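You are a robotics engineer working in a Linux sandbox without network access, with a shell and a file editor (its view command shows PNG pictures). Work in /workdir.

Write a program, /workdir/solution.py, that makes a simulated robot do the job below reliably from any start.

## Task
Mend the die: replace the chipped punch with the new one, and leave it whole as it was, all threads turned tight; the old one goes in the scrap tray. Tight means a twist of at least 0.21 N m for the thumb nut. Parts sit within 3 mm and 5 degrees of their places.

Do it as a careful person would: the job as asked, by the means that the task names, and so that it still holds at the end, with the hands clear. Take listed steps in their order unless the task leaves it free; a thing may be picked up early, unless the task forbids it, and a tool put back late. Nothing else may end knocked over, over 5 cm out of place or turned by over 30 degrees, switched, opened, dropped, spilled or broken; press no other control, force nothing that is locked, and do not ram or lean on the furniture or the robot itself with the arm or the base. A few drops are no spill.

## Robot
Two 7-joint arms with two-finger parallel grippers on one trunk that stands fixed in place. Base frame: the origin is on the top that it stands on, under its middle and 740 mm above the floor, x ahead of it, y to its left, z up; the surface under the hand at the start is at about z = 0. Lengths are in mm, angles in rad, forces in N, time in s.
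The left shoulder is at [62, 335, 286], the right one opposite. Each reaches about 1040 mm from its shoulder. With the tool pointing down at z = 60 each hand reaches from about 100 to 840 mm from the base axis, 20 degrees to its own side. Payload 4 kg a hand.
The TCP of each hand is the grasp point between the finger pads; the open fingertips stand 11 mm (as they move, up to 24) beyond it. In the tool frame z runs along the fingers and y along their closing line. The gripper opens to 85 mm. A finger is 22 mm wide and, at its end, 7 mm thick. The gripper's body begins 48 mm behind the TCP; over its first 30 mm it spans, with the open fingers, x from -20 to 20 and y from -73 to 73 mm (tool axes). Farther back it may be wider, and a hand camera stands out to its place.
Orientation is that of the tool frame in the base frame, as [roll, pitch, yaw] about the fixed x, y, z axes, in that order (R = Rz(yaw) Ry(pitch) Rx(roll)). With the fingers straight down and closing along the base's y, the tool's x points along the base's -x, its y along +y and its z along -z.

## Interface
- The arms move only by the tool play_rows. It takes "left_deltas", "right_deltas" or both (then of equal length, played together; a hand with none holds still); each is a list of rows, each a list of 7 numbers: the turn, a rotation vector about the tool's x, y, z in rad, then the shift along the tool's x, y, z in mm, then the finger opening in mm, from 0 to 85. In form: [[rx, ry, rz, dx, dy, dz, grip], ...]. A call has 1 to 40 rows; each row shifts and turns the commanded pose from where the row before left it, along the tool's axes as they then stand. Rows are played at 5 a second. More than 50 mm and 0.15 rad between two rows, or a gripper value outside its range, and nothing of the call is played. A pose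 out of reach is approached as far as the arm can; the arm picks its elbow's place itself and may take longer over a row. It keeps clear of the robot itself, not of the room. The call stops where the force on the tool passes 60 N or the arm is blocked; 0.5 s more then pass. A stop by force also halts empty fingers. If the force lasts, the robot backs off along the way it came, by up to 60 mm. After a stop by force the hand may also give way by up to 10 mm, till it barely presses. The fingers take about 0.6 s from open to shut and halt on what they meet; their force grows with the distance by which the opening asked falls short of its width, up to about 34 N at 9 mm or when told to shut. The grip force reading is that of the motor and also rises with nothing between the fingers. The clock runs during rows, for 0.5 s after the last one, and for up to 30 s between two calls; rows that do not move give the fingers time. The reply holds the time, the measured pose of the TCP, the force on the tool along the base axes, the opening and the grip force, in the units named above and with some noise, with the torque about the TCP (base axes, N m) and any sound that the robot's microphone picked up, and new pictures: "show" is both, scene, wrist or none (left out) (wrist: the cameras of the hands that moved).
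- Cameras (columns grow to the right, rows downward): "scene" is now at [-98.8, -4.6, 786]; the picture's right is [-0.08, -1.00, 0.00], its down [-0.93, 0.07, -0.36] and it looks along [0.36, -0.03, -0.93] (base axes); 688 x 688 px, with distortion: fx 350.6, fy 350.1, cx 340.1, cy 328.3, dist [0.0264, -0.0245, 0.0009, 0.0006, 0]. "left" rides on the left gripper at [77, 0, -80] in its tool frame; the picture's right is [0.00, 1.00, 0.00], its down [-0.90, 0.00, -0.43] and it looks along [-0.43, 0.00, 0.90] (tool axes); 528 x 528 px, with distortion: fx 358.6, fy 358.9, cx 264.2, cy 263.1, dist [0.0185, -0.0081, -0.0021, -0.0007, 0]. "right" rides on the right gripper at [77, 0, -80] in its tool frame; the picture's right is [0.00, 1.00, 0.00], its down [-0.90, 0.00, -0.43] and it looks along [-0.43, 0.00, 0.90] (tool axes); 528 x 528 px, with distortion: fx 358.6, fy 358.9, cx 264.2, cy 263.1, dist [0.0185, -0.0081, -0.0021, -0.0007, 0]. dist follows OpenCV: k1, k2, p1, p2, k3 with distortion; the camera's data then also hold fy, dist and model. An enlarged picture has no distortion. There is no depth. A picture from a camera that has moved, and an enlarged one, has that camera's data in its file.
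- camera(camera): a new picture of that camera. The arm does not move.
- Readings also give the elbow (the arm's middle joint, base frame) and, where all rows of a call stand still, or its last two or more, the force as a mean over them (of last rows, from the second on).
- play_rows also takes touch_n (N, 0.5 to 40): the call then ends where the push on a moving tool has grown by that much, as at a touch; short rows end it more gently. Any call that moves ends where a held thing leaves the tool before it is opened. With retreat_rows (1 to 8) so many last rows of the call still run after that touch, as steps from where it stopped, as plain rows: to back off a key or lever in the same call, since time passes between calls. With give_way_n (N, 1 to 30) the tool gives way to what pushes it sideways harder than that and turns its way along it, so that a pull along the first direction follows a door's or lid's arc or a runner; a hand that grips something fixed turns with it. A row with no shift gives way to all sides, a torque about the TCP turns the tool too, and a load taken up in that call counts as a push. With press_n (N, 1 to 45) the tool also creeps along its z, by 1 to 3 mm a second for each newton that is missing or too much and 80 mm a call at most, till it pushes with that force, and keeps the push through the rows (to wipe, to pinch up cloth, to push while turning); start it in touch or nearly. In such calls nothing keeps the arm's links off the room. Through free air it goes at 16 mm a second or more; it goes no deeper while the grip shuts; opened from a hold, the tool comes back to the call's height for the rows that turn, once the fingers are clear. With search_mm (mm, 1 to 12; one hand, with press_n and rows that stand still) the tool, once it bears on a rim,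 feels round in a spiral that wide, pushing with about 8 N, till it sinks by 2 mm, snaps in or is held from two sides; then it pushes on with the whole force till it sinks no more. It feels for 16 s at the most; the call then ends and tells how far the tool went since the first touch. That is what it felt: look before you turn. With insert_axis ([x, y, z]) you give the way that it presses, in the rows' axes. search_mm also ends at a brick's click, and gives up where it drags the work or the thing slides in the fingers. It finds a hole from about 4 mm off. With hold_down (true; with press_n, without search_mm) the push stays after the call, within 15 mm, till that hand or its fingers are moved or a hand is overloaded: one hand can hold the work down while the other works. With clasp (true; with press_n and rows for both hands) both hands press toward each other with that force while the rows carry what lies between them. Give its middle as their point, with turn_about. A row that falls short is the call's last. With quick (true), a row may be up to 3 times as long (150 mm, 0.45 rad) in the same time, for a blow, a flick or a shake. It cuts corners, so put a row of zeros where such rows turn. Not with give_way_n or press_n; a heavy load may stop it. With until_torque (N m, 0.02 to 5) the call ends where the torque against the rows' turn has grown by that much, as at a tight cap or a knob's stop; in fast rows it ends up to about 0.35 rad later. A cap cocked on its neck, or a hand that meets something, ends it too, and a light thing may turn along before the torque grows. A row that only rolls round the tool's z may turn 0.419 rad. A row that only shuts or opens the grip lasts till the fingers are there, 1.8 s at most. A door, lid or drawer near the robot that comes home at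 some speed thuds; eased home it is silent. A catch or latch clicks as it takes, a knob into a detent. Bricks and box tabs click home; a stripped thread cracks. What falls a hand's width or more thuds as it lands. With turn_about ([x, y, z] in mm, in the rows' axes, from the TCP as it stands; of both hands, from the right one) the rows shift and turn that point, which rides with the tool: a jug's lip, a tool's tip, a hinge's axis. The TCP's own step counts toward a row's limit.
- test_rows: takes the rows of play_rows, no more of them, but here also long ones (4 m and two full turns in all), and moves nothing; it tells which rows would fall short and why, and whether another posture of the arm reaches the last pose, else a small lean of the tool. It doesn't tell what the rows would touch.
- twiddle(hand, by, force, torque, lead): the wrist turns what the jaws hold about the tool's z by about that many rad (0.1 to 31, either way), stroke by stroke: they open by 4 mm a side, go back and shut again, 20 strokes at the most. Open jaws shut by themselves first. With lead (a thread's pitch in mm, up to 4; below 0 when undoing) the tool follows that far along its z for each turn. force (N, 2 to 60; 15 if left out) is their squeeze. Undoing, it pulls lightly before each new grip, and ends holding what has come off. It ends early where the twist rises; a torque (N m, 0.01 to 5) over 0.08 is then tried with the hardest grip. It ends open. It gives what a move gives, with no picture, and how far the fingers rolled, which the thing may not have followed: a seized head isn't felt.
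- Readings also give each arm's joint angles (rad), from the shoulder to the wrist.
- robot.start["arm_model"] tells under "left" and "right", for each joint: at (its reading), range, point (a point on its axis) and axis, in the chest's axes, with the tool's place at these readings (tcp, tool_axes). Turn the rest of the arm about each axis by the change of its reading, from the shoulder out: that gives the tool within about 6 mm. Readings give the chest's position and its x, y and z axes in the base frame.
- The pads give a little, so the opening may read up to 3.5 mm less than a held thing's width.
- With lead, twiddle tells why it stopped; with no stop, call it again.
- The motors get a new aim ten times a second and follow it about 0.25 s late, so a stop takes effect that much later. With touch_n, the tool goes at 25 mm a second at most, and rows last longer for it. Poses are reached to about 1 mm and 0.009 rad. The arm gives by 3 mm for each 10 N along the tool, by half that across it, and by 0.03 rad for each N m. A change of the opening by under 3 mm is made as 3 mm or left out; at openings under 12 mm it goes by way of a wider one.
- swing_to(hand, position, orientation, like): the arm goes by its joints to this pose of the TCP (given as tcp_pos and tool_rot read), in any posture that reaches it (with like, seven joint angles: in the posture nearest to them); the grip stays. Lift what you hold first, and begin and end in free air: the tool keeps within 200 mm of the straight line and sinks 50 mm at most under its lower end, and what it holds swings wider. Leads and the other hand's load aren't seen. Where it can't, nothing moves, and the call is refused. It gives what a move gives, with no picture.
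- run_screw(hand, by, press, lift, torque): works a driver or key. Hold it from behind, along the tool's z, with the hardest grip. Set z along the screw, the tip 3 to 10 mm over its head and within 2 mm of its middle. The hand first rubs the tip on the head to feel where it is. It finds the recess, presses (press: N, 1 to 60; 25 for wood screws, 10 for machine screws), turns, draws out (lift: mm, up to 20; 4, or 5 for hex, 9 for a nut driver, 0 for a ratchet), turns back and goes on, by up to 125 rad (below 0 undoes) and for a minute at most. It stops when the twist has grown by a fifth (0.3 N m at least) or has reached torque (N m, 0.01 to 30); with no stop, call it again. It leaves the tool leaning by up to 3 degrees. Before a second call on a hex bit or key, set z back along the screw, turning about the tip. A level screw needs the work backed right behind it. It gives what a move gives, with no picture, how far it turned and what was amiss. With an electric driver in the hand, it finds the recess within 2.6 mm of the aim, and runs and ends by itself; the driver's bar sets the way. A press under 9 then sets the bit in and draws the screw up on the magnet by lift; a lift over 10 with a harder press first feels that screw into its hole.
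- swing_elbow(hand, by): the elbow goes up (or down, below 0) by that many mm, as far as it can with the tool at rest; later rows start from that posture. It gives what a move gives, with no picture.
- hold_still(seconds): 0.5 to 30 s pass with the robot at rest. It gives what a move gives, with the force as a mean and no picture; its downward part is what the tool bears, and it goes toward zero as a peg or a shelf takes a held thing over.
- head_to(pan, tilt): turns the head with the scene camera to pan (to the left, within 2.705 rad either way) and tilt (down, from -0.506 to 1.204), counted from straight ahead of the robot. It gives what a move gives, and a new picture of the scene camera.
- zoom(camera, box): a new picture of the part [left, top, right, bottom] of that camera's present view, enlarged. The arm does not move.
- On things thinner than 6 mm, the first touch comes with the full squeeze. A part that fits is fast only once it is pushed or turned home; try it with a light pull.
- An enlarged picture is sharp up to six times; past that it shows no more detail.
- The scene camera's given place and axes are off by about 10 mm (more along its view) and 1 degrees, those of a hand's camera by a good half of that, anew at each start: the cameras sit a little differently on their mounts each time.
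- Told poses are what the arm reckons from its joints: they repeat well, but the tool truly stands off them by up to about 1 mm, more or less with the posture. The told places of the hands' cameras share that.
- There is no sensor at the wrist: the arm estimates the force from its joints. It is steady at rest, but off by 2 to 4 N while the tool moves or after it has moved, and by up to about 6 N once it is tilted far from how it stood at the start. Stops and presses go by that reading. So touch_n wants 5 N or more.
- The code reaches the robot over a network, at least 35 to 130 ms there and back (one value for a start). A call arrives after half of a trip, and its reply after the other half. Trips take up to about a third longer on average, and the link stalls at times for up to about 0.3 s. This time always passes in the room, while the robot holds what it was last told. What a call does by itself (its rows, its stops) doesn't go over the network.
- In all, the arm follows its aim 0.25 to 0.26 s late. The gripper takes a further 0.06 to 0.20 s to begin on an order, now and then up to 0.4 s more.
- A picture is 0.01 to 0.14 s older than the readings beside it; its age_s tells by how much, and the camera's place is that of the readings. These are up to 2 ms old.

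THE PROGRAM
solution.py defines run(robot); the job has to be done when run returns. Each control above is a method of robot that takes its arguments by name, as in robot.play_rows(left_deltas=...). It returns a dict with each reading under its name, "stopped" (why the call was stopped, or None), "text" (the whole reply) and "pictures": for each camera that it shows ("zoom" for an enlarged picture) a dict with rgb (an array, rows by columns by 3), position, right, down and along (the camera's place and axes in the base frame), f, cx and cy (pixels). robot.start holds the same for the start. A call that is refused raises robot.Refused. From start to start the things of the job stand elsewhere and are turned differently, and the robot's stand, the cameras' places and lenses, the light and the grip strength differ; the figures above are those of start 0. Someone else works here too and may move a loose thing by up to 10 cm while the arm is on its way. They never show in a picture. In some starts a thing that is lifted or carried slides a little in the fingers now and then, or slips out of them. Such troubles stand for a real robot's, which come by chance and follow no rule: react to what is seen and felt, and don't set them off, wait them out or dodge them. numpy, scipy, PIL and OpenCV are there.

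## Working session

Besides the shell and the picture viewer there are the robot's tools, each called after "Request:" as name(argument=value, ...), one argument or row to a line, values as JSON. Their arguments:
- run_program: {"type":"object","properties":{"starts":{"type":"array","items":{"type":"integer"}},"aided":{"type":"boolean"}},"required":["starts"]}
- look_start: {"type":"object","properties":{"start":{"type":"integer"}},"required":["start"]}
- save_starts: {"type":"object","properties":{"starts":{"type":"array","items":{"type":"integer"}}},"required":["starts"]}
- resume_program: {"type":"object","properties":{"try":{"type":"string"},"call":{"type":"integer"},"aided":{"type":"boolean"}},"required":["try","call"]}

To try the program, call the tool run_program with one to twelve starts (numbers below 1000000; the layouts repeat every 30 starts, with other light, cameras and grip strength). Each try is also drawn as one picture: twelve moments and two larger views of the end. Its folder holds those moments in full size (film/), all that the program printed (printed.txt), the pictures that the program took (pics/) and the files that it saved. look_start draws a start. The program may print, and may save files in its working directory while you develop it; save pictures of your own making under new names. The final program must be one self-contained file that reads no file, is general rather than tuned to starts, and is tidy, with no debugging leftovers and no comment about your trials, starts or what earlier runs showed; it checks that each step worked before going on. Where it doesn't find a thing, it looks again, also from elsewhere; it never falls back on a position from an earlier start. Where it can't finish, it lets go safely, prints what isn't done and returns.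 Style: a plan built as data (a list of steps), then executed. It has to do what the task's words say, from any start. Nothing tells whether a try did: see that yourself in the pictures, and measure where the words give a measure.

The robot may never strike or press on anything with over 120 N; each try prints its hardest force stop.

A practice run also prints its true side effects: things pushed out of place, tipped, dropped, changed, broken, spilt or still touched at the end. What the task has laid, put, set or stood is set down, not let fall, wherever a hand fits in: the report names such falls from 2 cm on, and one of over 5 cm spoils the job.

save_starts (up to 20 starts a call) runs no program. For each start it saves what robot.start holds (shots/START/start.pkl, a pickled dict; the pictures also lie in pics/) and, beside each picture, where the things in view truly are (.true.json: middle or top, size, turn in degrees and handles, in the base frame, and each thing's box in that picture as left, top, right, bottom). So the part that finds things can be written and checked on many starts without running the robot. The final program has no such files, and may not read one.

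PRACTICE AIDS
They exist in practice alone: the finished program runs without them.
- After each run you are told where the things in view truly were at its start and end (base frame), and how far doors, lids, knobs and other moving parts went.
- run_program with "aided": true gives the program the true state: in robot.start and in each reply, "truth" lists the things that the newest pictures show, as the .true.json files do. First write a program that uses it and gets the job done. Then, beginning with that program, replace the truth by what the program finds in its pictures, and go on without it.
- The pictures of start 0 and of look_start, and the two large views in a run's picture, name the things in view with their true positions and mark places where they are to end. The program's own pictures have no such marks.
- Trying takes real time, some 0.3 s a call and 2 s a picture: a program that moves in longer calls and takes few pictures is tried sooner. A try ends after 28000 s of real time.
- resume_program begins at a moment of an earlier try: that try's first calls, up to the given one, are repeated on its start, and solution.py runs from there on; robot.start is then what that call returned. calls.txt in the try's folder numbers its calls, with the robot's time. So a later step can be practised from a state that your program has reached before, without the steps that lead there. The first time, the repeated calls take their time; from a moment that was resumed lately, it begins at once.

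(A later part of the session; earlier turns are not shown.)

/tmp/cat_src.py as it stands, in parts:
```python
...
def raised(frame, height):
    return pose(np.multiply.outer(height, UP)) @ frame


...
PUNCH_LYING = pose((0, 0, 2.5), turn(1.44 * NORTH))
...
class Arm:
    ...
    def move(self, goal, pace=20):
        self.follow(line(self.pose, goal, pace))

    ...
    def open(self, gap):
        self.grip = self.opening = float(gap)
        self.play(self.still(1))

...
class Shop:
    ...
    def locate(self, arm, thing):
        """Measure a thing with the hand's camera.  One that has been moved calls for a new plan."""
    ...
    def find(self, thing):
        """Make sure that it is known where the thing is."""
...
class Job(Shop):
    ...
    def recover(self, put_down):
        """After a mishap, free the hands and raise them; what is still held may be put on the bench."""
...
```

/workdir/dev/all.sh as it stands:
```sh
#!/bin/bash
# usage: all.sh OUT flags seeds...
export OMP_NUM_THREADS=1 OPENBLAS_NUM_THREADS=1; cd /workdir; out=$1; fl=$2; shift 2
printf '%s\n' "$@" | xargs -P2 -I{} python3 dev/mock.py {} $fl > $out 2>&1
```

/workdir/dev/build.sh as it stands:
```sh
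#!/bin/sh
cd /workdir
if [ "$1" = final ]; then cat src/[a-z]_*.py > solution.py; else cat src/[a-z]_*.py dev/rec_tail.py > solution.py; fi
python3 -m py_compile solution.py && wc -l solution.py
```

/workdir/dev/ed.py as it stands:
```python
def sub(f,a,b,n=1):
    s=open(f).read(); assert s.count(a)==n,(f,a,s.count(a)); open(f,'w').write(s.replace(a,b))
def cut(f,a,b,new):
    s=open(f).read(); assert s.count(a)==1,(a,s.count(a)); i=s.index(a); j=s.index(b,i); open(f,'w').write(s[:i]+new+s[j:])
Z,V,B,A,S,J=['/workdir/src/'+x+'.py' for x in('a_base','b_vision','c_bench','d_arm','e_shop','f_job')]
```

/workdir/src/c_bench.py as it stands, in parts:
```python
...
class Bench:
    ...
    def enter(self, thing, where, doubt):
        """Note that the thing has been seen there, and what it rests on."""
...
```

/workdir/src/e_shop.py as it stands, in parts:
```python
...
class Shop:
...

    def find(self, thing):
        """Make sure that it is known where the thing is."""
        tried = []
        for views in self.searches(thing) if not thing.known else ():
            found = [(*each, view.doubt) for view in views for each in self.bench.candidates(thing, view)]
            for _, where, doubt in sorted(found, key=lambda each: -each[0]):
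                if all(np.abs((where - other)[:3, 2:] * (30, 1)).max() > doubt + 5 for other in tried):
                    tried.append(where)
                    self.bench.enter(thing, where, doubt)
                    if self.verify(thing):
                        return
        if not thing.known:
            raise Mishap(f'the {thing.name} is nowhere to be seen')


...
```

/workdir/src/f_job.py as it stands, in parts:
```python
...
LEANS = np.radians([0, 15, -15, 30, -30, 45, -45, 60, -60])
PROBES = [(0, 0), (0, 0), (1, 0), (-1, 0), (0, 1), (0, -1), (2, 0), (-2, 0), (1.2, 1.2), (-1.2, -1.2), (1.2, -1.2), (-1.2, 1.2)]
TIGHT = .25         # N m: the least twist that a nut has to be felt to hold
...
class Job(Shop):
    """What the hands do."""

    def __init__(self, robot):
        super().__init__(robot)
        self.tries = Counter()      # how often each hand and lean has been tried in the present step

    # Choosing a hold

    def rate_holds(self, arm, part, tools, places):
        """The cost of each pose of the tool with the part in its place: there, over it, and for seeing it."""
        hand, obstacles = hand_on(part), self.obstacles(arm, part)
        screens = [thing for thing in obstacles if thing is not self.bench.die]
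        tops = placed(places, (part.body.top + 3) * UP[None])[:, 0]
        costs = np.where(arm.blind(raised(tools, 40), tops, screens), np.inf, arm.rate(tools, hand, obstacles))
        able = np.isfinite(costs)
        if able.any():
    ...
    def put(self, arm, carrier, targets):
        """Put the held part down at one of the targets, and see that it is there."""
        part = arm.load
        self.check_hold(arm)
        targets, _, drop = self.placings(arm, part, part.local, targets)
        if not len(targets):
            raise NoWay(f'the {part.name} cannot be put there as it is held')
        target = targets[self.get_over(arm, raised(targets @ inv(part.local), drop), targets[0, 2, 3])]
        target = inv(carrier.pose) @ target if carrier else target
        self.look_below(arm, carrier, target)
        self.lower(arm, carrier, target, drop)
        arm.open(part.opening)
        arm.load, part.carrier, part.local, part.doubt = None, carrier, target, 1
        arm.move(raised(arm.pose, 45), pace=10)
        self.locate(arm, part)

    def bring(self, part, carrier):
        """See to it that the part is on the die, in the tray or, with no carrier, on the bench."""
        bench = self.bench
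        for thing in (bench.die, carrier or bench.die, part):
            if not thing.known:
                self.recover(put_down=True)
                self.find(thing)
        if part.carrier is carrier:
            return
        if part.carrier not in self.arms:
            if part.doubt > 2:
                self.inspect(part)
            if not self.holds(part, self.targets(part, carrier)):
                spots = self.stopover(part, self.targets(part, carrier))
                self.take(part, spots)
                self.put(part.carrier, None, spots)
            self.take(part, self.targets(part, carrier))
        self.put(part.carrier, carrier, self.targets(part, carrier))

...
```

```bash
cd /workdir; cat > /tmp/e.py <<'E'
exec(open('dev/ed.py').read())
sub(J,"""            if not thing.known:
                self.recover(put_down=True)
                self.find(thing)
""","""            self.find(thing)
""")
sub(J,"""    # Choosing a hold
""","""    def find(self, thing):
        \"\"\"A search leads far and high, so it is made with empty hands.\"\"\"
        if not thing.known:
            self.recover(put_down=True)
        super().find(thing)

    # Choosing a hold
""")
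sub(J,"""        arm.move(raised(arm.pose, 45), pace=10)
        self.locate(arm, part)

    def bring""","""        arm.move(raised(arm.pose, 45), pace=10)
        try:
            self.locate(arm, part)
        except Mishap:
            if carrier is not self.bench.tray:
                raise
            self.locate(arm, carrier)       # it has rolled over between the tray's walls, red on red
            self.bench.enter(part, carrier.pose @ PUNCH_LYING, doubt=1)

    def bring""")
sub(J,"(-1.2, -1.2), (1.2, -1.2), (-1.2, 1.2)]","(-1.2, -1.2), (1.2, -1.2), (-1.2, 1.2)]")
E
python3 /tmp/e.py; export OMP_NUM_THREADS=1 OPENBLAS_NUM_THREADS=1; dev/build.sh; time dev/all.sh /tmp/t0a.txt -t0 14 18; cut -c1-250 /tmp/t0a.txt; cat dev/mock.py | head -150
```

```text
1828 solution.py
18 ok [] t 1280 real 62 {'zoom': 139, 'swing': 104, 'test': 56, 'play': 429} [] []
14 ok [] t 1389 real 71 {'zoom': 164, 'swing': 100, 'test': 49, 'play': 578} [(676, 'LOADHIT new punch rack')] []
exec(open('/workdir/dev/vlib.py').read())
import copy
LAY=pickle.load(open('/workdir/dev/layouts.pkl','rb'))
PAINT={'die':[((60,70,105),(35,45,80)),((40,50,60),(30,40,50)),((150,150,150),(70,90,80))]+[((110,110,110),(60,65,60))]*2+[((120,120,120),(90,100,90))]*2+[((175,175,175),(90,95,90))]*2,
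 'backing plate':[((15,90,170),(10,60,110))],'shank plate':[((25,25,35),(15,45,40)),((150,150,150),(70,80,70))],
 'first nut':[((170,130,10),(70,80,10))],'second nut':[((170,130,10),(70,80,10))],
 'new punch':[((190,140,10),(70,80,10))]*3,'chipped punch':[((190,15,15),(130,8,8))]+[((30,30,30),(25,25,25))]*2,
 'scrap tray':[None,None,((160,8,18),(120,8,14))]+[((190,12,22),(130,8,14))]*4,'rack':[((230,225,210),(140,140,130)),((170,170,170),(100,100,100))],
 'leaflet':[((190,185,175),(120,120,110)),None]}
class Refused(Exception): pass
class Mock:
    Refused=Refused
    def __init__(s,seed,trouble=0,verbose=False):
        s.rng=r=np.random.default_rng(seed); st=start_of(seed); T=truth_of(seed); L=LAY[seed%30]; s.t=0; s.log=[]; s.calls=Counter(); s.trouble=trouble; s.verbose=verbose
        s.chain={h:Chain(st['arm_model'][h],st['chest position']) for h in('left','right')}
        s.q={h:np.array(st[h+'_joint angles']) for h in s.chain}; s.cmd={h:s.chain[h].forward(s.q[h])[0] for h in s.chain}; s.told=dict(s.cmd)
        s.gap={h:85. for h in s.chain}; s.held={h:None for h in s.chain}; s.tq={h:0 for h in s.chain}; s.terr={h:r.normal(0,.4,3) for h in s.chain}
        s.pic={c:{k:v for k,v in p.items() if k not in('dist','fy')} for c,p in st['pictures'].items()}
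        s.mount={h:inv(pose(st[h+'_tcp_pos'],Rotation.from_euler('xyz',st[h+'_tool_rot']).as_matrix()))@camera_pose(s.pic[h]) for h in s.chain}
        s.cerr={c:pose(r.normal(0,1,3)*np.array([5,5,9])*k,turn(r.normal(0,.01,3)*k)) for c,k in(('scene',1),('left',.55),('right',.55))}
        a=1.2; s.scene=pose((-98,0,786),np.column_stack([[0,-1,0],[-np.sin(a),0,-np.cos(a)],[np.cos(a),0,-np.sin(a)]]))
        s.b=b=Bench([c.points[0]*(1,1,0) for c in s.chain.values()])
        def at(n): t=T[n]; return flat(*t.get('centre',t.get('top'))[:2],np.radians(t['yaw']))
        b.die.pose=at('die base'); b.tray.pose=at('scrap tray'); off=pose((b.die.pose-L['die'])[:3,3])
        b.new_punch.pose=at('punch') if 'punch' in T else flat(200,-400)
        if T.get('punch',{}).get('tilt',0)>10: b.new_punch.pose=flat(-14,156,np.radians(160))@pose((-22,0,0))@PUNCH_LYING
        b.rack.pose=off@L['rack']; b.leaflet.pose=off@L['leaflet']; b.top=Thing('mat',(Solid(*L['top'][:2],-400,400),),off@L['top'][2])
        b.walls=[Thing('wall',(Solid(600,3000,-500,2000,x=310),),off@w) for w in L['walls']]
        for t in b.things: t.found=True
        for t in b.fixtures: t.doubt=0
        s.h={n:0. for n in b.nuts}; s.wound={n:.3 for n in b.nuts}; s.moved=False; s.slipat=r.integers(150,900) if trouble&2 else -1; s.carry=0
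        s.start=dict(st); s.start.update(s.reply())
    def note(s,m):
        if not s.log or s.log[-1][1][:30]!=m[:30]:
            s.log.append((round(s.t),m))
            if s.verbose: print('   MOCK %.0f %s'%(s.t,m))
    def true(s,h,T=None): return pose(s.terr[h])@(s.told[h] if T is None else T)
    def reply(s,stopped=None,text=''):
        r=dict(t=s.t,stopped=stopped,text=text,pictures={})
        for h in s.chain:
            T=s.told[h]; r[h+'_tcp_pos']=T[:3,3].round(1); r[h+'_tool_rot']=Rotation.from_matrix(T[:3,:3]).as_euler('xyz').round(3)
            r[h+'_finger_gap']=s.gap[h]; r[h+'_joint angles']=s.q[h].round(3); r[h+'_ft_torque']=[0,0,s.tq[h]+s.rng.normal(0,.01)]; r[h+'_contact_force']=[0,0,0]; r[h+'_grip_force']=0
        if 'pictures' in getattr(s,'_keep',{}): pass
        return r if s.t else {k:v for k,v in r.items() if k!='pictures'}
    def ik(s,h,q,T,n=3):
        c=s.chain[h]
        for _ in range(n): q=np.clip(c.toward(q,T)[0],*c.limits.T)
        return q,c.toward(q,T)[1]
    def hits(s,h,q,T):
        b=s.b; hand=hand_balls(s.gap[h]); p=s.held[h]
        links=s.chain[h].balls(q,np.zeros((0,4)))[3:]; B=np.vstack([links,balls_at(s.true(h,T),hand)])
        out=[('bench',(B[:,2]-B[:,3]).min())]+[(t.name,(t.distance(B[:,:3])-B[:,3]).min()) for t in b.things+b.fixtures+b.walls if t is not p]
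        o='left' if h=='right' else 'right'; O=s.chain[o].balls(s.q[o],hand_balls(s.gap[o]))
        out.append(('other arm',(norm(B[:,None,:3]-O[:,:3],axis=-1)-B[:,3:]-O[:,3]).min()))
        return min(out,key=lambda e:e[1])
    def floor(s,p,P):
        b=s.b; D=inv(b.die.pose)@P
        if abs(D[0,3])<80 and abs(D[1,3])<48 and P[2,2]>.9:
            pts=np.array([[-52,0,0],[52,0,0.]]) if p.body.width else np.zeros((1,3))
            e=min(norm((placed(D,pts)-placed(p.seat@spun(k),pts))[:,:2],axis=-1).max() for k in(0,np.pi))
            if p.body.width: return p.seat[2,3] if e<1 or(e<3 and D[2,3]<92) else 93 if e<3 else 115
            if p in b.nuts: return p.seat[2,3] if e<.9 or(e<3 and D[2,3]<114) else 115
            return 40 if e<2.5 or(e<4 and D[2,3]<68) else 70
        Y=inv(b.tray.pose)@P
        low=0 if P[2,2]>.9 else 2.5 if p.body.flanks else 14.7
        return low+(4 if abs(Y[0,3])<60 and abs(Y[1,3])<45 else 0)
    def threaded(s,p): return p in s.h and p.carrier is s.b.die
    def test_rows(s,**k):
        s.calls['test']+=1; s.t+=.1; (key,rows),=k.items(); h=key[:-7]; T=s.cmd[h]; q=s.q[h]; assert 0<len(rows)<=40
        for i,r in enumerate(rows):
            n=int(max(norm(r[:3])/.2,norm(r[3:6])/50))+1
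            for j in range(1,n+1):
                q,e=s.ik(h,q,T@pose(np.array(r[3:6])*j/n,turn(np.array(r[:3])*j/n)),2)
                if e>.005: return s.reply(text='would fall short: row %d'%i)
            T=T@pose(r[3:6],turn(r[:3]))
        return s.reply(text='every row is in reach')
    def release(s,h,slip=False):
        p=s.held[h]; s.held[h]=None; s.tq[h]=0; b=s.b
        if s.threaded(p): return
        P=p.pose.copy(); z=s.floor(p,P); fall=P[2,3]-z
        if fall>12 and not slip: s.note('FALL %s %.0f'%(p.name,fall))
        yaw=heading(P)-np.pi/2
        if P[2,2]>.997 and not(slip and p.body.flanks) or not p.body.flanks or z>20: P=flat(*P[:2,3],yaw,z)
        else:
            s.note('lies %s'%p.name); P=flat(*P[:2,3],bearing(P[:3,2]) if not slip else s.rng.uniform(0,6),4*(z>3))@PUNCH_LYING
        p.carrier=None; p.local=P
        if z>20:
            p.hand_over(b.die)
            if abs(z-p.seat[2,3])<.1: p.local=pose(p.seat[:3,3]+np.r_[s.rng.normal(0,.3,2),0]*(p not in s.h),spun(np.pi*(abs(wrapped(heading(p.local)-np.pi/2))>1.5 and p.body.width>0))[:3,:3])
            else: s.note('MISPLACED %s'%p.name)
            if p in s.h: s.h[p]=THREAD; s.wound[p]=0
        elif z>3 and z<7: p.hand_over(b.tray)
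    def fingers(s,h,g):
        p=s.held[h]
        if p and g>p.breadth: s.release(h)
        elif p: return
        if g<s.gap[h]:
            for p in s.b.things[4:]:
                c=placed(inv(s.true(h)),p.centre[None])[0]
                if abs(c[0])<14 and abs(c[1])<(s.gap[h]-p.breadth)/2+.5 and 2<c[2]<fingertip(p.breadth)+2 and g<p.breadth:
                    s.held[h]=p; s.gap[h]=p.breadth
                    if abs(c[1])>1.5 or abs(c[0])>2 and p.carrier is s.b.die and s.told[h][2,2]<-.99: s.note('OFFGRIP %s %s'%(p.name,c))
                    if not s.threaded(p):
                        me=s; 
                        class C: known=True; pose=property(lambda _:me.true(h))
                        p.hand_over(C()); p.local=pose((0,-c[1],0))@p.local
                    return
        s.gap[h]=g
    def play_rows(s,touch_n=None,until_torque=None,**k):
        s.calls['play']+=1; (key,rows),=k.items(); h=key[:-7]; b=s.b; stopped=None; s.t+=.6
        if not 0<len(rows)<=40: raise Refused('rows')
        for r in rows:
            if norm(r[3:6])>50 or norm(r[:3])>(.419 if norm(r[:2])==0 and norm(r[3:6])==0 else .15 if norm(r[:2])>0 else .21): raise AssertionError('long row %s'%r)
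        for r in rows:
            r=np.array(r,float); s.t+=max(.2,norm(r[3:6])/25*bool(touch_n))
            if abs(r[6]-s.gap[h])>1 and not(s.held[h] and r[6]<s.gap[h]): s.t+=.6; s.fingers(h,r[6])
            if not r[:6].any(): continue
            n=int(norm(r[3:6])/.7)+1 if touch_n else 1; T0=s.cmd[h]
            for j in range(1,n+1):
                T=T0@pose(r[3:6]*j/n,turn(r[:3]*j/n)); p=s.held[h]
                q,e=s.ik(h,s.q[h],T,2 if n>1 else 3)
                if e>.005: s.note('SHORT %s %.3f'%(h,e)); stopped='blocked'; break
                if p and s.threaded(p):
                    if s.h[p]>=THREAD-1e-6 and abs(r[2])<1e-2 and T[2,3]>s.told[h][2,3]+.2:
                        me=s
                        class C: known=True; pose=property(lambda _:me.true(h))
                        p.hand_over(C())
                    elif touch_n and T[2,3]>s.told[h][2,3]: stopped='touch'; break
                    else:
                        a=r[2]/n
                        if s.h[p]<=0 and(a>0 or s.wound[p]>0): s.wound[p]=np.clip(s.wound[p]+3*a,0,.3+.1*(s.b.die.pose[0,3]%2)); s.tq[h]=s.wound[p]*(a>0)
                        else: s.h[p]=np.clip(s.h[p]-a*LEAD,0,THREAD)
                        p.local=pose((*p.seat[:2,3],98+s.h[p]))
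                        if until_torque and s.tq[h]>until_torque: stopped='torque'
                elif p:
                    P=s.true(h,T)@p.local; z=s.floor(p,P)
                    if P[2,3]<z-.3 and P[2,3]<p.pose[2,3]-1e-3:
                        if not touch_n: s.note('RAM %s %.0f %.0f'%(p.name,P[2,3],z))
                        elif z>p.seat[2,3]+1 and z>20: s.note('blocked %s'%p.name)
                        stopped='touch'; break
                    stopped=s.carrying(h,p,P,not touch_n)
                if j==n or touch_n:
                    name,d=s.hits(h,q,T)
                    if d<-.3 and touch_n and d<s.hits(h,s.q[h],s.told[h])[1]: s.note('touch %s'%name); stopped='touch'; break
                    if d<-1: s.note('HIT %s %s %.0f'%(h,name,d))
                s.q[h],s.told[h],s.cmd[h]=q,T,T
                if stopped: break
            if stopped: s.cmd[h]=s.told[h]; break
            s.mover(h)
        return s.reply(stopped)
real	1m11.280s
user	2m10.070s
sys	0m2.187s
```

```bash
cd /workdir; rm -rf /tmp/mk; mkdir /tmp/mk; nohup sh -c "dev/all.sh /tmp/all0.txt -t0 $(seq -s ' ' 0 29)" >/dev/null 2>&1 &
sleep 1; echo started
```

```text
started
```

Request:
run_program(
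  starts=[74,40,41,45,46,47,50,52,54,57,58,59],
  aided=true,
)

```text
start 74: the program ran to its end; ended at 1064 s after 561 calls; force stops 0; side effects: none; picture: runs/017_start74/film.png
truly, at the start (base frame, mm): die base middle [21.0, -149.0, 57.0], turned 98.0 degrees; punch plate middle [21.0, -149.0, 65.0], turned 98.0 degrees; punch middle [-14.0, 156.0, 6.0], turned -55.0 degrees; backing plate middle [21.0, -149.0, 79.0], turned 98.0 degrees; shank plate middle [21.0, -149.0, 106.0], turned 98.0 degrees; thumb nut middle [29.0, -200.0, 105.0], turned 98.0 degrees; thumb nut middle [14.0, -97.0, 105.0], turned 98.0 degrees; scrap tray top [185.0, -70.0, 4.0], turned -96.0 degrees
truly, at the end (base frame, mm): die base middle [21.0, -149.0, 57.0], turned 98.0 degrees; punch plate middle [21.0, -149.0, 65.0], turned 98.0 degrees; pilot pin middle [24.0, -171.0, 62.0], turned 98.0 degrees; pilot pin middle [17.0, -127.0, 62.0], turned 98.0 degrees; punch middle [-14.0, 156.0, 6.0], turned -55.0 degrees; backing plate middle [180.0, 80.0, 9.0], turned 0.0 degrees; shank plate middle [221.0, -261.0, 18.0], turned 90.0 degrees; thumb nut middle [-59.0, -261.0, 8.0], turned 141.0 degrees; thumb nut middle [141.0, -201.0, 8.0], turned -92.0 degrees; chipped punch middle [184.0, -95.0, 26.0], turned 116.0 degrees; scrap tray top [185.0, -70.0, 4.0], turned -96.0 degrees
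[0 t0] look round
[10 t24] take stock of the bench
[34 t70] find the scrap tray
[34 t70] find the new punch
[55 t102] unscrew the first nut
[170 t306] unscrew the second nut
[357 t578] lift off the shank plate
[392 t626] lift off the backing plate
[441 t706]   the backing plate does not go down
[467 t746] put the chipped punch in the scrap tray
[495 t789] put in the new punch
[495 t789]   no hold brings the new punch there
[496 t823]   no hold brings the new punch there
[496 t823]   no hold brings the new punch there
[514 t884]   no hold brings the new punch there
[514 t884]   no hold brings the new punch there
[514 t884]   no hold brings the new punch there
[514 t884]   no hold brings the new punch there
[534 t951]   no hold brings the new punch there
[534 t951]   no hold brings the new punch there
[534 t951]   no hold brings the new punch there
[534 t951]   no hold brings the new punch there
[554 t1018]   no hold brings the new punch there
[561 t1064] Not done: put in the new punch; put back the backing plate; put back the shank plate; screw the first nut on tight; screw the second nut on tight; take the hands away.

start 40: the program ran to its end; ended at 988 s after 529 calls; force stops 0; side effects: none; picture: runs/017_start40/film.png
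truly, at the start (base frame, mm): die base middle [231.0, -240.0, 57.0], turned -49.0 degrees; die spring middle [197.0, -201.0, 40.0], turned -49.0 degrees; die spring middle [265.0, -279.0, 40.0], turned -49.0 degrees; punch plate middle [231.0, -240.0, 65.0], turned -49.0 degrees; punch middle [483.0, -276.0, 22.0], turned 105.0 degrees; backing plate middle [231.0, -240.0, 79.0], turned -49.0 degrees; shank plate middle [231.0, -240.0, 106.0], turned -49.0 degrees; thumb nut middle [197.0, -201.0, 105.0], turned -49.0 degrees; thumb nut middle [265.0, -279.0, 105.0], turned -49.0 degrees; scrap tray top [259.0, -501.0, 4.0], turned -11.0 degrees; leaflet middle [396.0, 46.0, 133.0], turned -53.0 degrees; scrap tray middle [259.0, -501.0, 13.0], turned -11.0 degrees
truly, at the end (base frame, mm): die base middle [282.0, -200.0, 57.0], turned -17.0 degrees; die spring middle [232.0, -185.0, 40.0], turned -17.0 degrees; punch plate middle [282.0, -200.0, 65.0], turned -17.0 degrees; punch middle [283.0, -200.0, 62.0], turned 88.0 degrees; backing plate middle [282.0, -200.0, 79.0], turned -16.0 degrees; shank plate middle [283.0, -200.0, 106.0], turned -17.0 degrees; thumb nut middle [311.0, -143.0, 8.0], turned 127.0 degrees; thumb nut middle [280.0, -78.0, 8.0], turned -63.0 degrees; chipped punch middle [280.0, -506.0, 26.0], turned -41.0 degrees; scrap tray top [259.0, -501.0, 4.0], turned -11.0 degrees; leaflet middle [396.0, 46.0, 133.0], turned -53.0 degrees
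[0 t0] look round
[9 t23] take stock of the bench
[32 t70] find the scrap tray
[32 t70] find the new punch
[48 t84] unscrew the first nut
[132 t253] unscrew the second nut
[206 t394]   the left arm was stopped: stopped in row 3 (left hand): the arm was blocked; the commanded pose is now the measured one
[209 t398]   the left arm was stopped: stopped in row 3 (left hand): the arm was blocked; the commanded pose is now the measured one
[212 t403]   the left arm was stopped: stopped in row 3 (left hand): the arm was blocked; the commanded pose is now the measured one
[216 t415]   the left arm was stopped: stopped (left hand): the held thing left the tool; the commanded pose is now the measured one
[289 t531] lift off the shank plate
[331 t587] lift off the backing plate
[366 t630] put the chipped punch in the scrap tray
[397 t675] put in the new punch
[427 t716] put back the backing plate
[466 t771] put back the shank plate
[496 t807] screw the first nut on tight
[496 t807]   no hold brings the first nut there
[497 t838]   no hold brings the first nut there
[497 t838]   no hold brings the first nut there
[507 t878]   no hold brings the first nut there
[507 t878]   no hold brings the first nut there
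[507 t878]   no hold brings the first nut there
[507 t878]   no hold brings the first nut there
[517 t917]   no hold brings the first nut there
[517 t917]   no hold brings the first nut there
[517 t917]   no hold brings the first nut there
[517 t917]   no hold brings the first nut there
[527 t956]   no hold brings the first nut there
[529 t988] Not done: screw the first nut on tight; screw the second nut on tight; take the hands away.

start 41: the program ran to its end; ended at 1808 s after 1118 calls; force stops 0; side effects: none; picture: runs/017_start41/film.png
truly, at the start (base frame, mm): die base middle [124.0, -71.0, 57.0], turned 96.0 degrees; punch plate middle [124.0, -71.0, 65.0], turned 96.0 degrees; punch middle [62.0, 50.0, 22.0], turned -178.0 degrees; backing plate middle [124.0, -71.0, 79.0], turned 96.0 degrees; shank plate middle [124.0, -71.0, 106.0], turned 96.0 degrees; thumb nut middle [129.0, -122.0, 105.0], turned 96.0 degrees; thumb nut middle [119.0, -19.0, 105.0], turned 96.0 degrees; scrap tray top [188.0, 144.0, 4.0], turned 159.0 degrees; scrap tray middle [188.0, 144.0, 13.0], turned 159.0 degrees
truly, at the end (base frame, mm): die base middle [122.0, -70.0, 57.0], turned 95.0 degrees; die spring middle [127.0, -122.0, 40.0], turned 95.0 degrees; punch plate middle [122.0, -70.0, 65.0], turned 95.0 degrees; backing plate middle [122.0, -70.0, 79.0], turned 95.0 degrees; shank plate middle [122.0, -71.0, 106.0], turned 95.0 degrees; thumb nut middle [127.0, -122.0, 105.0], turned 168.0 degrees; thumb nut middle [117.0, -19.0, 105.0], turned -102.0 degrees; chipped punch middle [188.0, 146.0, 26.0], turned 99.0 degrees; scrap tray top [188.0, 144.0, 4.0], turned 159.0 degrees
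[0 t0] look round
[10 t24] take stock of the bench
[34 t69] find the scrap tray
[34 t69] find the new punch
[53 t88] unscrew the first nut
[150 t266] unscrew the second nut
[247 t449] lift off the shank plate
[278 t486] lift off the backing plate
[315 t534] put the chipped punch in the scrap tray
[375 t630] put in the new punch
[382 t638]   the new punch is not where it was
[398 t657]   the new punch is not where it was
[414 t676]   the new punch is not where it was
[518 t831]   the new punch does not go down
[585 t927]   the new punch does not go down
[598 t943] put back the backing plate
[645 t1015] put back the shank plate
[678 t1055] screw the first nut on tight
[885 t1438]   the first nut does not come tight
[934 t1494] screw the second nut on tight
[1113 t1798] take the hands away
[1118 t1808] The die is mended.

start 45: the program ran to its end; ended at 2812 s after 1685 calls; force stops 0; side effects: none; picture: runs/017_start45/film.png
truly, at the start (base frame, mm): die base middle [258.0, -113.0, 57.0], turned -45.0 degrees; punch plate middle [258.0, -113.0, 65.0], turned -45.0 degrees; punch middle [142.0, -237.0, 22.0], turned -178.0 degrees; backing plate middle [258.0, -113.0, 79.0], turned -45.0 degrees; shank plate middle [258.0, -113.0, 106.0], turned -45.0 degrees; thumb nut middle [222.0, -76.0, 105.0], turned -45.0 degrees; thumb nut middle [295.0, -150.0, 105.0], turned -45.0 degrees; scrap tray top [317.0, -496.0, 4.0], turned -12.0 degrees; leaflet middle [491.0, -110.0, 133.0], turned -47.0 degrees; scrap tray middle [317.0, -496.0, 13.0], turned -12.0 degrees
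truly, at the end (base frame, mm): die base middle [258.0, -113.0, 57.0], turned -47.0 degrees; die spring middle [223.0, -75.0, 40.0], turned -47.0 degrees; punch plate middle [258.0, -113.0, 65.0], turned -47.0 degrees; backing plate middle [258.0, -113.0, 79.0], turned -47.0 degrees; shank plate middle [258.0, -113.0, 106.0], turned -47.0 degrees; thumb nut middle [223.0, -75.0, 105.0], turned 24.0 degrees; thumb nut middle [293.0, -151.0, 105.0], turned 68.0 degrees; chipped punch middle [338.0, -501.0, 26.0], turned 168.0 degrees; scrap tray top [317.0, -496.0, 4.0], turned -12.0 degrees
[0 t0] look round
[9 t24] take stock of the bench
[30 t67] find the scrap tray
[30 t67] find the new punch
[47 t88] unscrew the first nut
[131 t263] unscrew the second nut
[215 t434] lift off the shank plate
[247 t478] lift off the backing plate
[281 t527] put the chipped punch in the scrap tray
[331 t606] put in the new punch
[362 t653] put back the backing plate
[396 t700] put back the shank plate
[434 t751] screw the first nut on tight
[657 t1097]   the first nut does not come tight
[727 t1204] screw the second nut on tight
[939 t1554]   the second nut does not come tight
[1150 t1938]   the second nut does not come tight
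[1374 t2257]   the second nut does not come tight
[1596 t2683]   the second nut does not come tight
[1682 t2805] take the hands away
[1685 t2812] The die is mended.

start 46: the program did not end by itself; ended at 26 s after 10 calls; force stops 0; side effects: none; picture: runs/017_start46/film.png
truly, at the start (base frame, mm): die base middle [174.0, -187.0, 57.0], turned -8.0 degrees; punch plate middle [174.0, -187.0, 65.0], turned -8.0 degrees; punch middle [312.0, -421.0, 22.0], turned 166.0 degrees; backing plate middle [174.0, -187.0, 79.0], turned -8.0 degrees; shank plate middle [174.0, -187.0, 106.0], turned -8.0 degrees; thumb nut middle [123.0, -179.0, 105.0], turned -8.0 degrees; thumb nut middle [226.0, -194.0, 105.0], turned -8.0 degrees; scrap tray top [434.0, -520.0, 4.0], turned -44.0 degrees; leaflet middle [478.0, -94.0, 133.0], turned -36.0 degrees; scrap tray middle [434.0, -520.0, 13.0], turned -44.0 degrees
truly, at the end (base frame, mm): die base middle [174.0, -187.0, 57.0], turned -8.0 degrees; die spring middle [123.0, -179.0, 40.0], turned -8.0 degrees; die spring middle [226.0, -194.0, 40.0], turned -8.0 degrees; punch plate middle [174.0, -187.0, 65.0], turned -8.0 degrees; punch middle [312.0, -421.0, 22.0], turned 166.0 degrees; backing plate middle [174.0, -187.0, 79.0], turned -8.0 degrees; shank plate middle [174.0, -187.0, 106.0], turned -8.0 degrees; thumb nut middle [123.0, -179.0, 105.0], turned -8.0 degrees; thumb nut middle [226.0, -194.0, 105.0], turned -8.0 degrees; scrap tray top [434.0, -520.0, 4.0], turned -44.0 degrees; leaflet middle [478.0, -94.0, 133.0], turned -36.0 degrees
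[0 t0] look round

start 47: the program ran to its end; ended at 1418 s after 859 calls; force stops 0; side effects: none; picture: runs/017_start47/film.png
truly, at the start (base frame, mm): die base middle [136.0, -165.0, 57.0], turned -56.0 degrees; punch plate middle [136.0, -165.0, 65.0], turned -56.0 degrees; punch middle [511.0, -358.0, 22.0], turned -105.0 degrees; backing plate middle [136.0, -165.0, 79.0], turned -56.0 degrees; shank plate middle [136.0, -165.0, 106.0], turned -56.0 degrees; thumb nut middle [107.0, -122.0, 105.0], turned -56.0 degrees; thumb nut middle [165.0, -208.0, 105.0], turned -56.0 degrees; scrap tray top [327.0, -562.0, 4.0], turned -84.0 degrees; leaflet middle [380.0, -3.0, 133.0], turned -25.0 degrees; scrap tray middle [327.0, -562.0, 13.0], turned -84.0 degrees
truly, at the end (base frame, mm): die base middle [136.0, -166.0, 57.0], turned -56.0 degrees; die spring middle [165.0, -209.0, 40.0], turned -56.0 degrees; punch plate middle [136.0, -166.0, 65.0], turned -56.0 degrees; punch middle [136.0, -166.0, 62.0], turned 19.0 degrees; backing plate middle [136.0, -166.0, 79.0], turned -56.0 degrees; shank plate middle [136.0, -166.0, 106.0], turned -56.0 degrees; thumb nut middle [107.0, -123.0, 105.0], turned 43.0 degrees; thumb nut middle [165.0, -209.0, 105.0], turned -124.0 degrees; chipped punch middle [329.0, -564.0, 26.0], turned 156.0 degrees; scrap tray top [327.0, -562.0, 4.0], turned -84.0 degrees; leaflet middle [380.0, -3.0, 133.0], turned -25.0 degrees
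[0 t0] look round
[9 t23] take stock of the bench
[30 t66] find the scrap tray
[30 t66] find the new punch
[47 t85] unscrew the first nut
[139 t266] unscrew the second nut
[259 t483] lift off the shank plate
[294 t534] lift off the backing plate
[329 t581] put the chipped punch in the scrap tray
[387 t674] put in the new punch
[413 t713] put back the backing plate
[453 t775] put back the shank plate
[483 t817] screw the first nut on tight
[644 t1088] screw the second nut on tight
[856 t1410] take the hands away
[859 t1418] The die is mended.

start 50: the program ran to its end; ended at 1706 s after 1044 calls; force stops 0; side effects: none; picture: runs/017_start50/film.png
truly, at the start (base frame, mm): die base middle [135.0, -138.0, 57.0], turned 25.0 degrees; punch plate middle [135.0, -138.0, 65.0], turned 25.0 degrees; punch middle [62.0, -250.0, 22.0], turned 21.0 degrees; backing plate middle [135.0, -138.0, 79.0], turned 25.0 degrees; shank plate middle [135.0, -138.0, 106.0], turned 25.0 degrees; thumb nut middle [88.0, -160.0, 105.0], turned 25.0 degrees; thumb nut middle [182.0, -116.0, 105.0], turned 25.0 degrees; scrap tray top [330.0, -515.0, 4.0], turned -59.0 degrees; leaflet middle [322.0, 19.0, 133.0], turned -52.0 degrees; scrap tray middle [330.0, -515.0, 13.0], turned -59.0 degrees
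truly, at the end (base frame, mm): die base middle [135.0, -139.0, 57.0], turned 26.0 degrees; die spring middle [182.0, -116.0, 40.0], turned 25.0 degrees; punch plate middle [135.0, -139.0, 65.0], turned 25.0 degrees; backing plate middle [135.0, -139.0, 79.0], turned 26.0 degrees; shank plate middle [135.0, -139.0, 106.0], turned 26.0 degrees; thumb nut middle [88.0, -161.0, 105.0], turned 128.0 degrees; thumb nut middle [182.0, -116.0, 105.0], turned 129.0 degrees; chipped punch middle [332.0, -516.0, 26.0], turned -29.0 degrees; scrap tray top [330.0, -515.0, 4.0], turned -59.0 degrees; leaflet middle [322.0, 19.0, 133.0], turned -52.0 degrees
[0 t0] look round
[9 t24] take stock of the bench
[29 t66] find the scrap tray
[29 t66] find the new punch
[46 t84] unscrew the first nut
[133 t265] unscrew the second nut
[221 t439] lift off the shank plate
[258 t497] lift off the backing plate
[292 t550] put the chipped punch in the scrap tray
[350 t642] put in the new punch
[382 t690] put back the backing plate
[415 t737] put back the shank plate
[510 t886]   the shank plate does not go down
[585 t990]   the shank plate does not go down
[658 t1093]   the shank plate does not go down
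[723 t1176] screw the first nut on tight
[858 t1402] screw the second nut on tight
[1040 t1696] take the hands away
[1044 t1705] The die is mended.

start 52: the program did not end by itself; ended at 25 s after 10 calls; force stops 0; side effects: none; picture: runs/017_start52/film.png
truly, at the start (base frame, mm): die base middle [166.0, -193.0, 57.0], turned 27.0 degrees; punch plate middle [166.0, -193.0, 65.0], turned 27.0 degrees; punch middle [270.0, -366.0, 22.0], turned 37.0 degrees; backing plate middle [166.0, -193.0, 79.0], turned 27.0 degrees; shank plate middle [166.0, -193.0, 106.0], turned 27.0 degrees; thumb nut middle [120.0, -217.0, 105.0], turned 27.0 degrees; thumb nut middle [212.0, -170.0, 105.0], turned 27.0 degrees; scrap tray top [346.0, -547.0, 4.0], turned -75.0 degrees; leaflet middle [428.0, -129.0, 133.0], turned -39.0 degrees; scrap tray middle [346.0, -547.0, 13.0], turned -75.0 degrees
truly, at the end (base frame, mm): die base middle [166.0, -193.0, 57.0], turned 27.0 degrees; die spring middle [120.0, -217.0, 40.0], turned 27.0 degrees; die spring middle [212.0, -170.0, 40.0], turned 27.0 degrees; punch plate middle [166.0, -193.0, 65.0], turned 27.0 degrees; punch middle [270.0, -366.0, 22.0], turned 37.0 degrees; backing plate middle [166.0, -193.0, 79.0], turned 27.0 degrees; shank plate middle [166.0, -193.0, 106.0], turned 27.0 degrees; thumb nut middle [120.0, -217.0, 105.0], turned 27.0 degrees; thumb nut middle [212.0, -170.0, 105.0], turned 27.0 degrees; scrap tray top [346.0, -547.0, 4.0], turned -75.0 degrees; leaflet middle [428.0, -129.0, 133.0], turned -39.0 degrees
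[0 t0] look round

start 54: the program ran to its end; ended at 1411 s after 880 calls; force stops 0; side effects: none; picture: runs/017_start54/film.png
truly, at the start (base frame, mm): die base middle [175.0, -128.0, 57.0], turned -103.0 degrees; punch plate middle [175.0, -128.0, 65.0], turned -103.0 degrees; punch middle [253.0, -259.0, 22.0], turned 50.0 degrees; backing plate middle [175.0, -128.0, 79.0], turned -103.0 degrees; shank plate middle [175.0, -128.0, 106.0], turned -103.0 degrees; thumb nut middle [187.0, -77.0, 105.0], turned -103.0 degrees; thumb nut middle [164.0, -179.0, 105.0], turned -103.0 degrees; scrap tray top [340.0, -549.0, 4.0], turned -51.0 degrees; leaflet middle [518.0, -79.0, 133.0], turned -58.0 degrees; scrap tray middle [340.0, -549.0, 13.0], turned -51.0 degrees
truly, at the end (base frame, mm): die base middle [176.0, -129.0, 57.0], turned -103.0 degrees; die spring middle [165.0, -179.0, 40.0], turned -103.0 degrees; punch plate middle [177.0, -129.0, 65.0], turned -103.0 degrees; backing plate middle [176.0, -129.0, 79.0], turned -103.0 degrees; shank plate middle [177.0, -129.0, 106.0], turned -103.0 degrees; thumb nut middle [188.0, -78.0, 105.0], turned -71.0 degrees; thumb nut middle [165.0, -179.0, 105.0], turned -83.0 degrees; chipped punch middle [343.0, -551.0, 26.0], turned 153.0 degrees; scrap tray top [340.0, -549.0, 4.0], turned -51.0 degrees
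[0 t0] look round
[9 t24] take stock of the bench
[30 t66] find the scrap tray
[30 t66] find the new punch
[47 t83] unscrew the first nut
[139 t261] unscrew the second nut
[238 t444] lift off the shank plate
[275 t487] lift off the backing plate
[308 t526] put the chipped punch in the scrap tray
[362 t611] put in the new punch
[392 t652] put back the backing plate
[448 t725] put back the shank plate
[480 t761] screw the first nut on tight
[645 t1018] screw the second nut on tight
[876 t1403] take the hands away
[880 t1411] The die is mended.

start 57: the program ran to its end; ended at 1528 s after 985 calls; force stops 0; side effects: none; picture: runs/017_start57/film.png
truly, at the start (base frame, mm): die base middle [184.0, -208.0, 57.0], turned 6.0 degrees; punch plate middle [184.0, -208.0, 65.0], turned 6.0 degrees; punch middle [501.0, -328.0, 22.0], turned 127.0 degrees; backing plate middle [184.0, -208.0, 79.0], turned 6.0 degrees; shank plate middle [184.0, -208.0, 106.0], turned 6.0 degrees; thumb nut middle [132.0, -213.0, 105.0], turned 6.0 degrees; thumb nut middle [235.0, -202.0, 105.0], turned 6.0 degrees; scrap tray top [356.0, -568.0, 4.0], turned -49.0 degrees; leaflet middle [396.0, 32.0, 133.0], turned -39.0 degrees; scrap tray middle [356.0, -568.0, 13.0], turned -49.0 degrees
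truly, at the end (base frame, mm): die base middle [184.0, -209.0, 57.0], turned 6.0 degrees; die spring middle [132.0, -214.0, 40.0], turned 6.0 degrees; punch plate middle [184.0, -209.0, 65.0], turned 6.0 degrees; punch middle [184.0, -209.0, 62.0], turned 133.0 degrees; backing plate middle [184.0, -209.0, 79.0], turned 6.0 degrees; shank plate middle [184.0, -209.0, 106.0], turned 6.0 degrees; thumb nut middle [132.0, -214.0, 105.0], turned -110.0 degrees; thumb nut middle [236.0, -203.0, 105.0], turned 83.0 degrees; chipped punch middle [357.0, -569.0, 26.0], turned -49.0 degrees; scrap tray top [356.0, -568.0, 4.0], turned -49.0 degrees; leaflet middle [396.0, 32.0, 133.0], turned -39.0 degrees
[0 t0] look round
[9 t22] take stock of the bench
[30 t64] find the scrap tray
[30 t64] find the new punch
[47 t82] unscrew the first nut
[200 t327] unscrew the second nut
[294 t507] lift off the shank plate
[327 t555] lift off the backing plate
[368 t614] put the chipped punch in the scrap tray
[425 t705] put in the new punch
[449 t738] put back the backing plate
[489 t798] put back the shank plate
[521 t846] screw the first nut on tight
[835 t1275] screw the second nut on tight
[982 t1520] take the hands away
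[985 t1528] The die is mended.

start 58: the program ran to its end; ended at 1412 s after 864 calls; force stops 0; side effects: none; picture: runs/017_start58/film.png
truly, at the start (base frame, mm): die base middle [193.0, -224.0, 57.0], turned -92.0 degrees; punch plate middle [193.0, -224.0, 65.0], turned -92.0 degrees; punch middle [252.0, -331.0, 22.0], turned -17.0 degrees; backing plate middle [193.0, -224.0, 79.0], turned -92.0 degrees; shank plate middle [193.0, -224.0, 106.0], turned -92.0 degrees; thumb nut middle [195.0, -172.0, 105.0], turned -92.0 degrees; thumb nut middle [191.0, -276.0, 105.0], turned -92.0 degrees; scrap tray top [388.0, -518.0, 4.0], turned -40.0 degrees; leaflet middle [359.0, -11.0, 133.0], turned -61.0 degrees; scrap tray middle [388.0, -518.0, 13.0], turned -40.0 degrees
truly, at the end (base frame, mm): die base middle [193.0, -224.0, 57.0], turned -92.0 degrees; die spring middle [191.0, -276.0, 40.0], turned -92.0 degrees; punch plate middle [193.0, -224.0, 65.0], turned -92.0 degrees; punch middle [193.0, -224.0, 62.0], turned -20.0 degrees; backing plate middle [193.0, -224.0, 79.0], turned -92.0 degrees; shank plate middle [193.0, -224.0, 106.0], turned -92.0 degrees; thumb nut middle [195.0, -172.0, 105.0], turned -16.0 degrees; thumb nut middle [191.0, -276.0, 105.0], turned 165.0 degrees; chipped punch middle [389.0, -518.0, 26.0], turned 169.0 degrees; scrap tray top [388.0, -518.0, 4.0], turned -40.0 degrees; leaflet middle [359.0, -11.0, 133.0], turned -61.0 degrees
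[0 t0] look round
[9 t23] take stock of the bench
[30 t67] find the scrap tray
[30 t67] find the new punch
[47 t89] unscrew the first nut
[179 t316] unscrew the second nut
[268 t498] lift off the shank plate
[306 t552] lift off the backing plate
[339 t597] put the chipped punch in the scrap tray
[395 t684] put in the new punch
[424 t727] put back the backing plate
[456 t769] put back the shank plate
[493 t818] screw the first nut on tight
[719 t1148] screw the second nut on tight
[859 t1402] take the hands away
[864 t1412] The die is mended.

start 59: the program ran to its end; ended at 1467 s after 919 calls; force stops 0; side effects: none; picture: runs/017_start59/film.png
truly, at the start (base frame, mm): die base middle [155.0, -193.0, 57.0], turned -18.0 degrees; punch plate middle [155.0, -193.0, 65.0], turned -18.0 degrees; punch middle [419.0, -470.0, 22.0], turned 114.0 degrees; backing plate middle [155.0, -193.0, 79.0], turned -18.0 degrees; shank plate middle [155.0, -193.0, 106.0], turned -18.0 degrees; thumb nut middle [106.0, -178.0, 105.0], turned -18.0 degrees; thumb nut middle [205.0, -209.0, 105.0], turned -18.0 degrees; scrap tray top [238.0, -357.0, 4.0], turned 52.0 degrees; leaflet middle [452.0, -41.0, 133.0], turned -34.0 degrees; scrap tray middle [238.0, -357.0, 13.0], turned 52.0 degrees
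truly, at the end (base frame, mm): die base middle [156.0, -193.0, 57.0], turned -18.0 degrees; punch plate middle [155.0, -193.0, 65.0], turned -18.0 degrees; backing plate middle [155.0, -193.0, 79.0], turned -18.0 degrees; shank plate middle [155.0, -193.0, 106.0], turned -17.0 degrees; thumb nut middle [106.0, -177.0, 105.0], turned -16.0 degrees; thumb nut middle [205.0, -209.0, 105.0], turned -3.0 degrees; chipped punch middle [251.0, -344.0, 26.0], turned -67.0 degrees; scrap tray top [238.0, -357.0, 4.0], turned 52.0 degrees; leaflet middle [452.0, -41.0, 133.0], turned -34.0 degrees
[0 t0] look round
[9 t24] take stock of the bench
[30 t64] find the scrap tray
[30 t64] find the new punch
[47 t85] unscrew the first nut
[185 t321] unscrew the second nut
[278 t502] lift off the shank plate
[313 t547] lift off the backing plate
[351 t603] put the chipped punch in the scrap tray
[385 t651] put in the new punch
[443 t741] put back the backing plate
[480 t799] put back the shank plate
[512 t844] screw the first nut on tight
[729 t1162] screw the second nut on tight
[915 t1458] take the hands away
[919 t1467] The die is mended.
```

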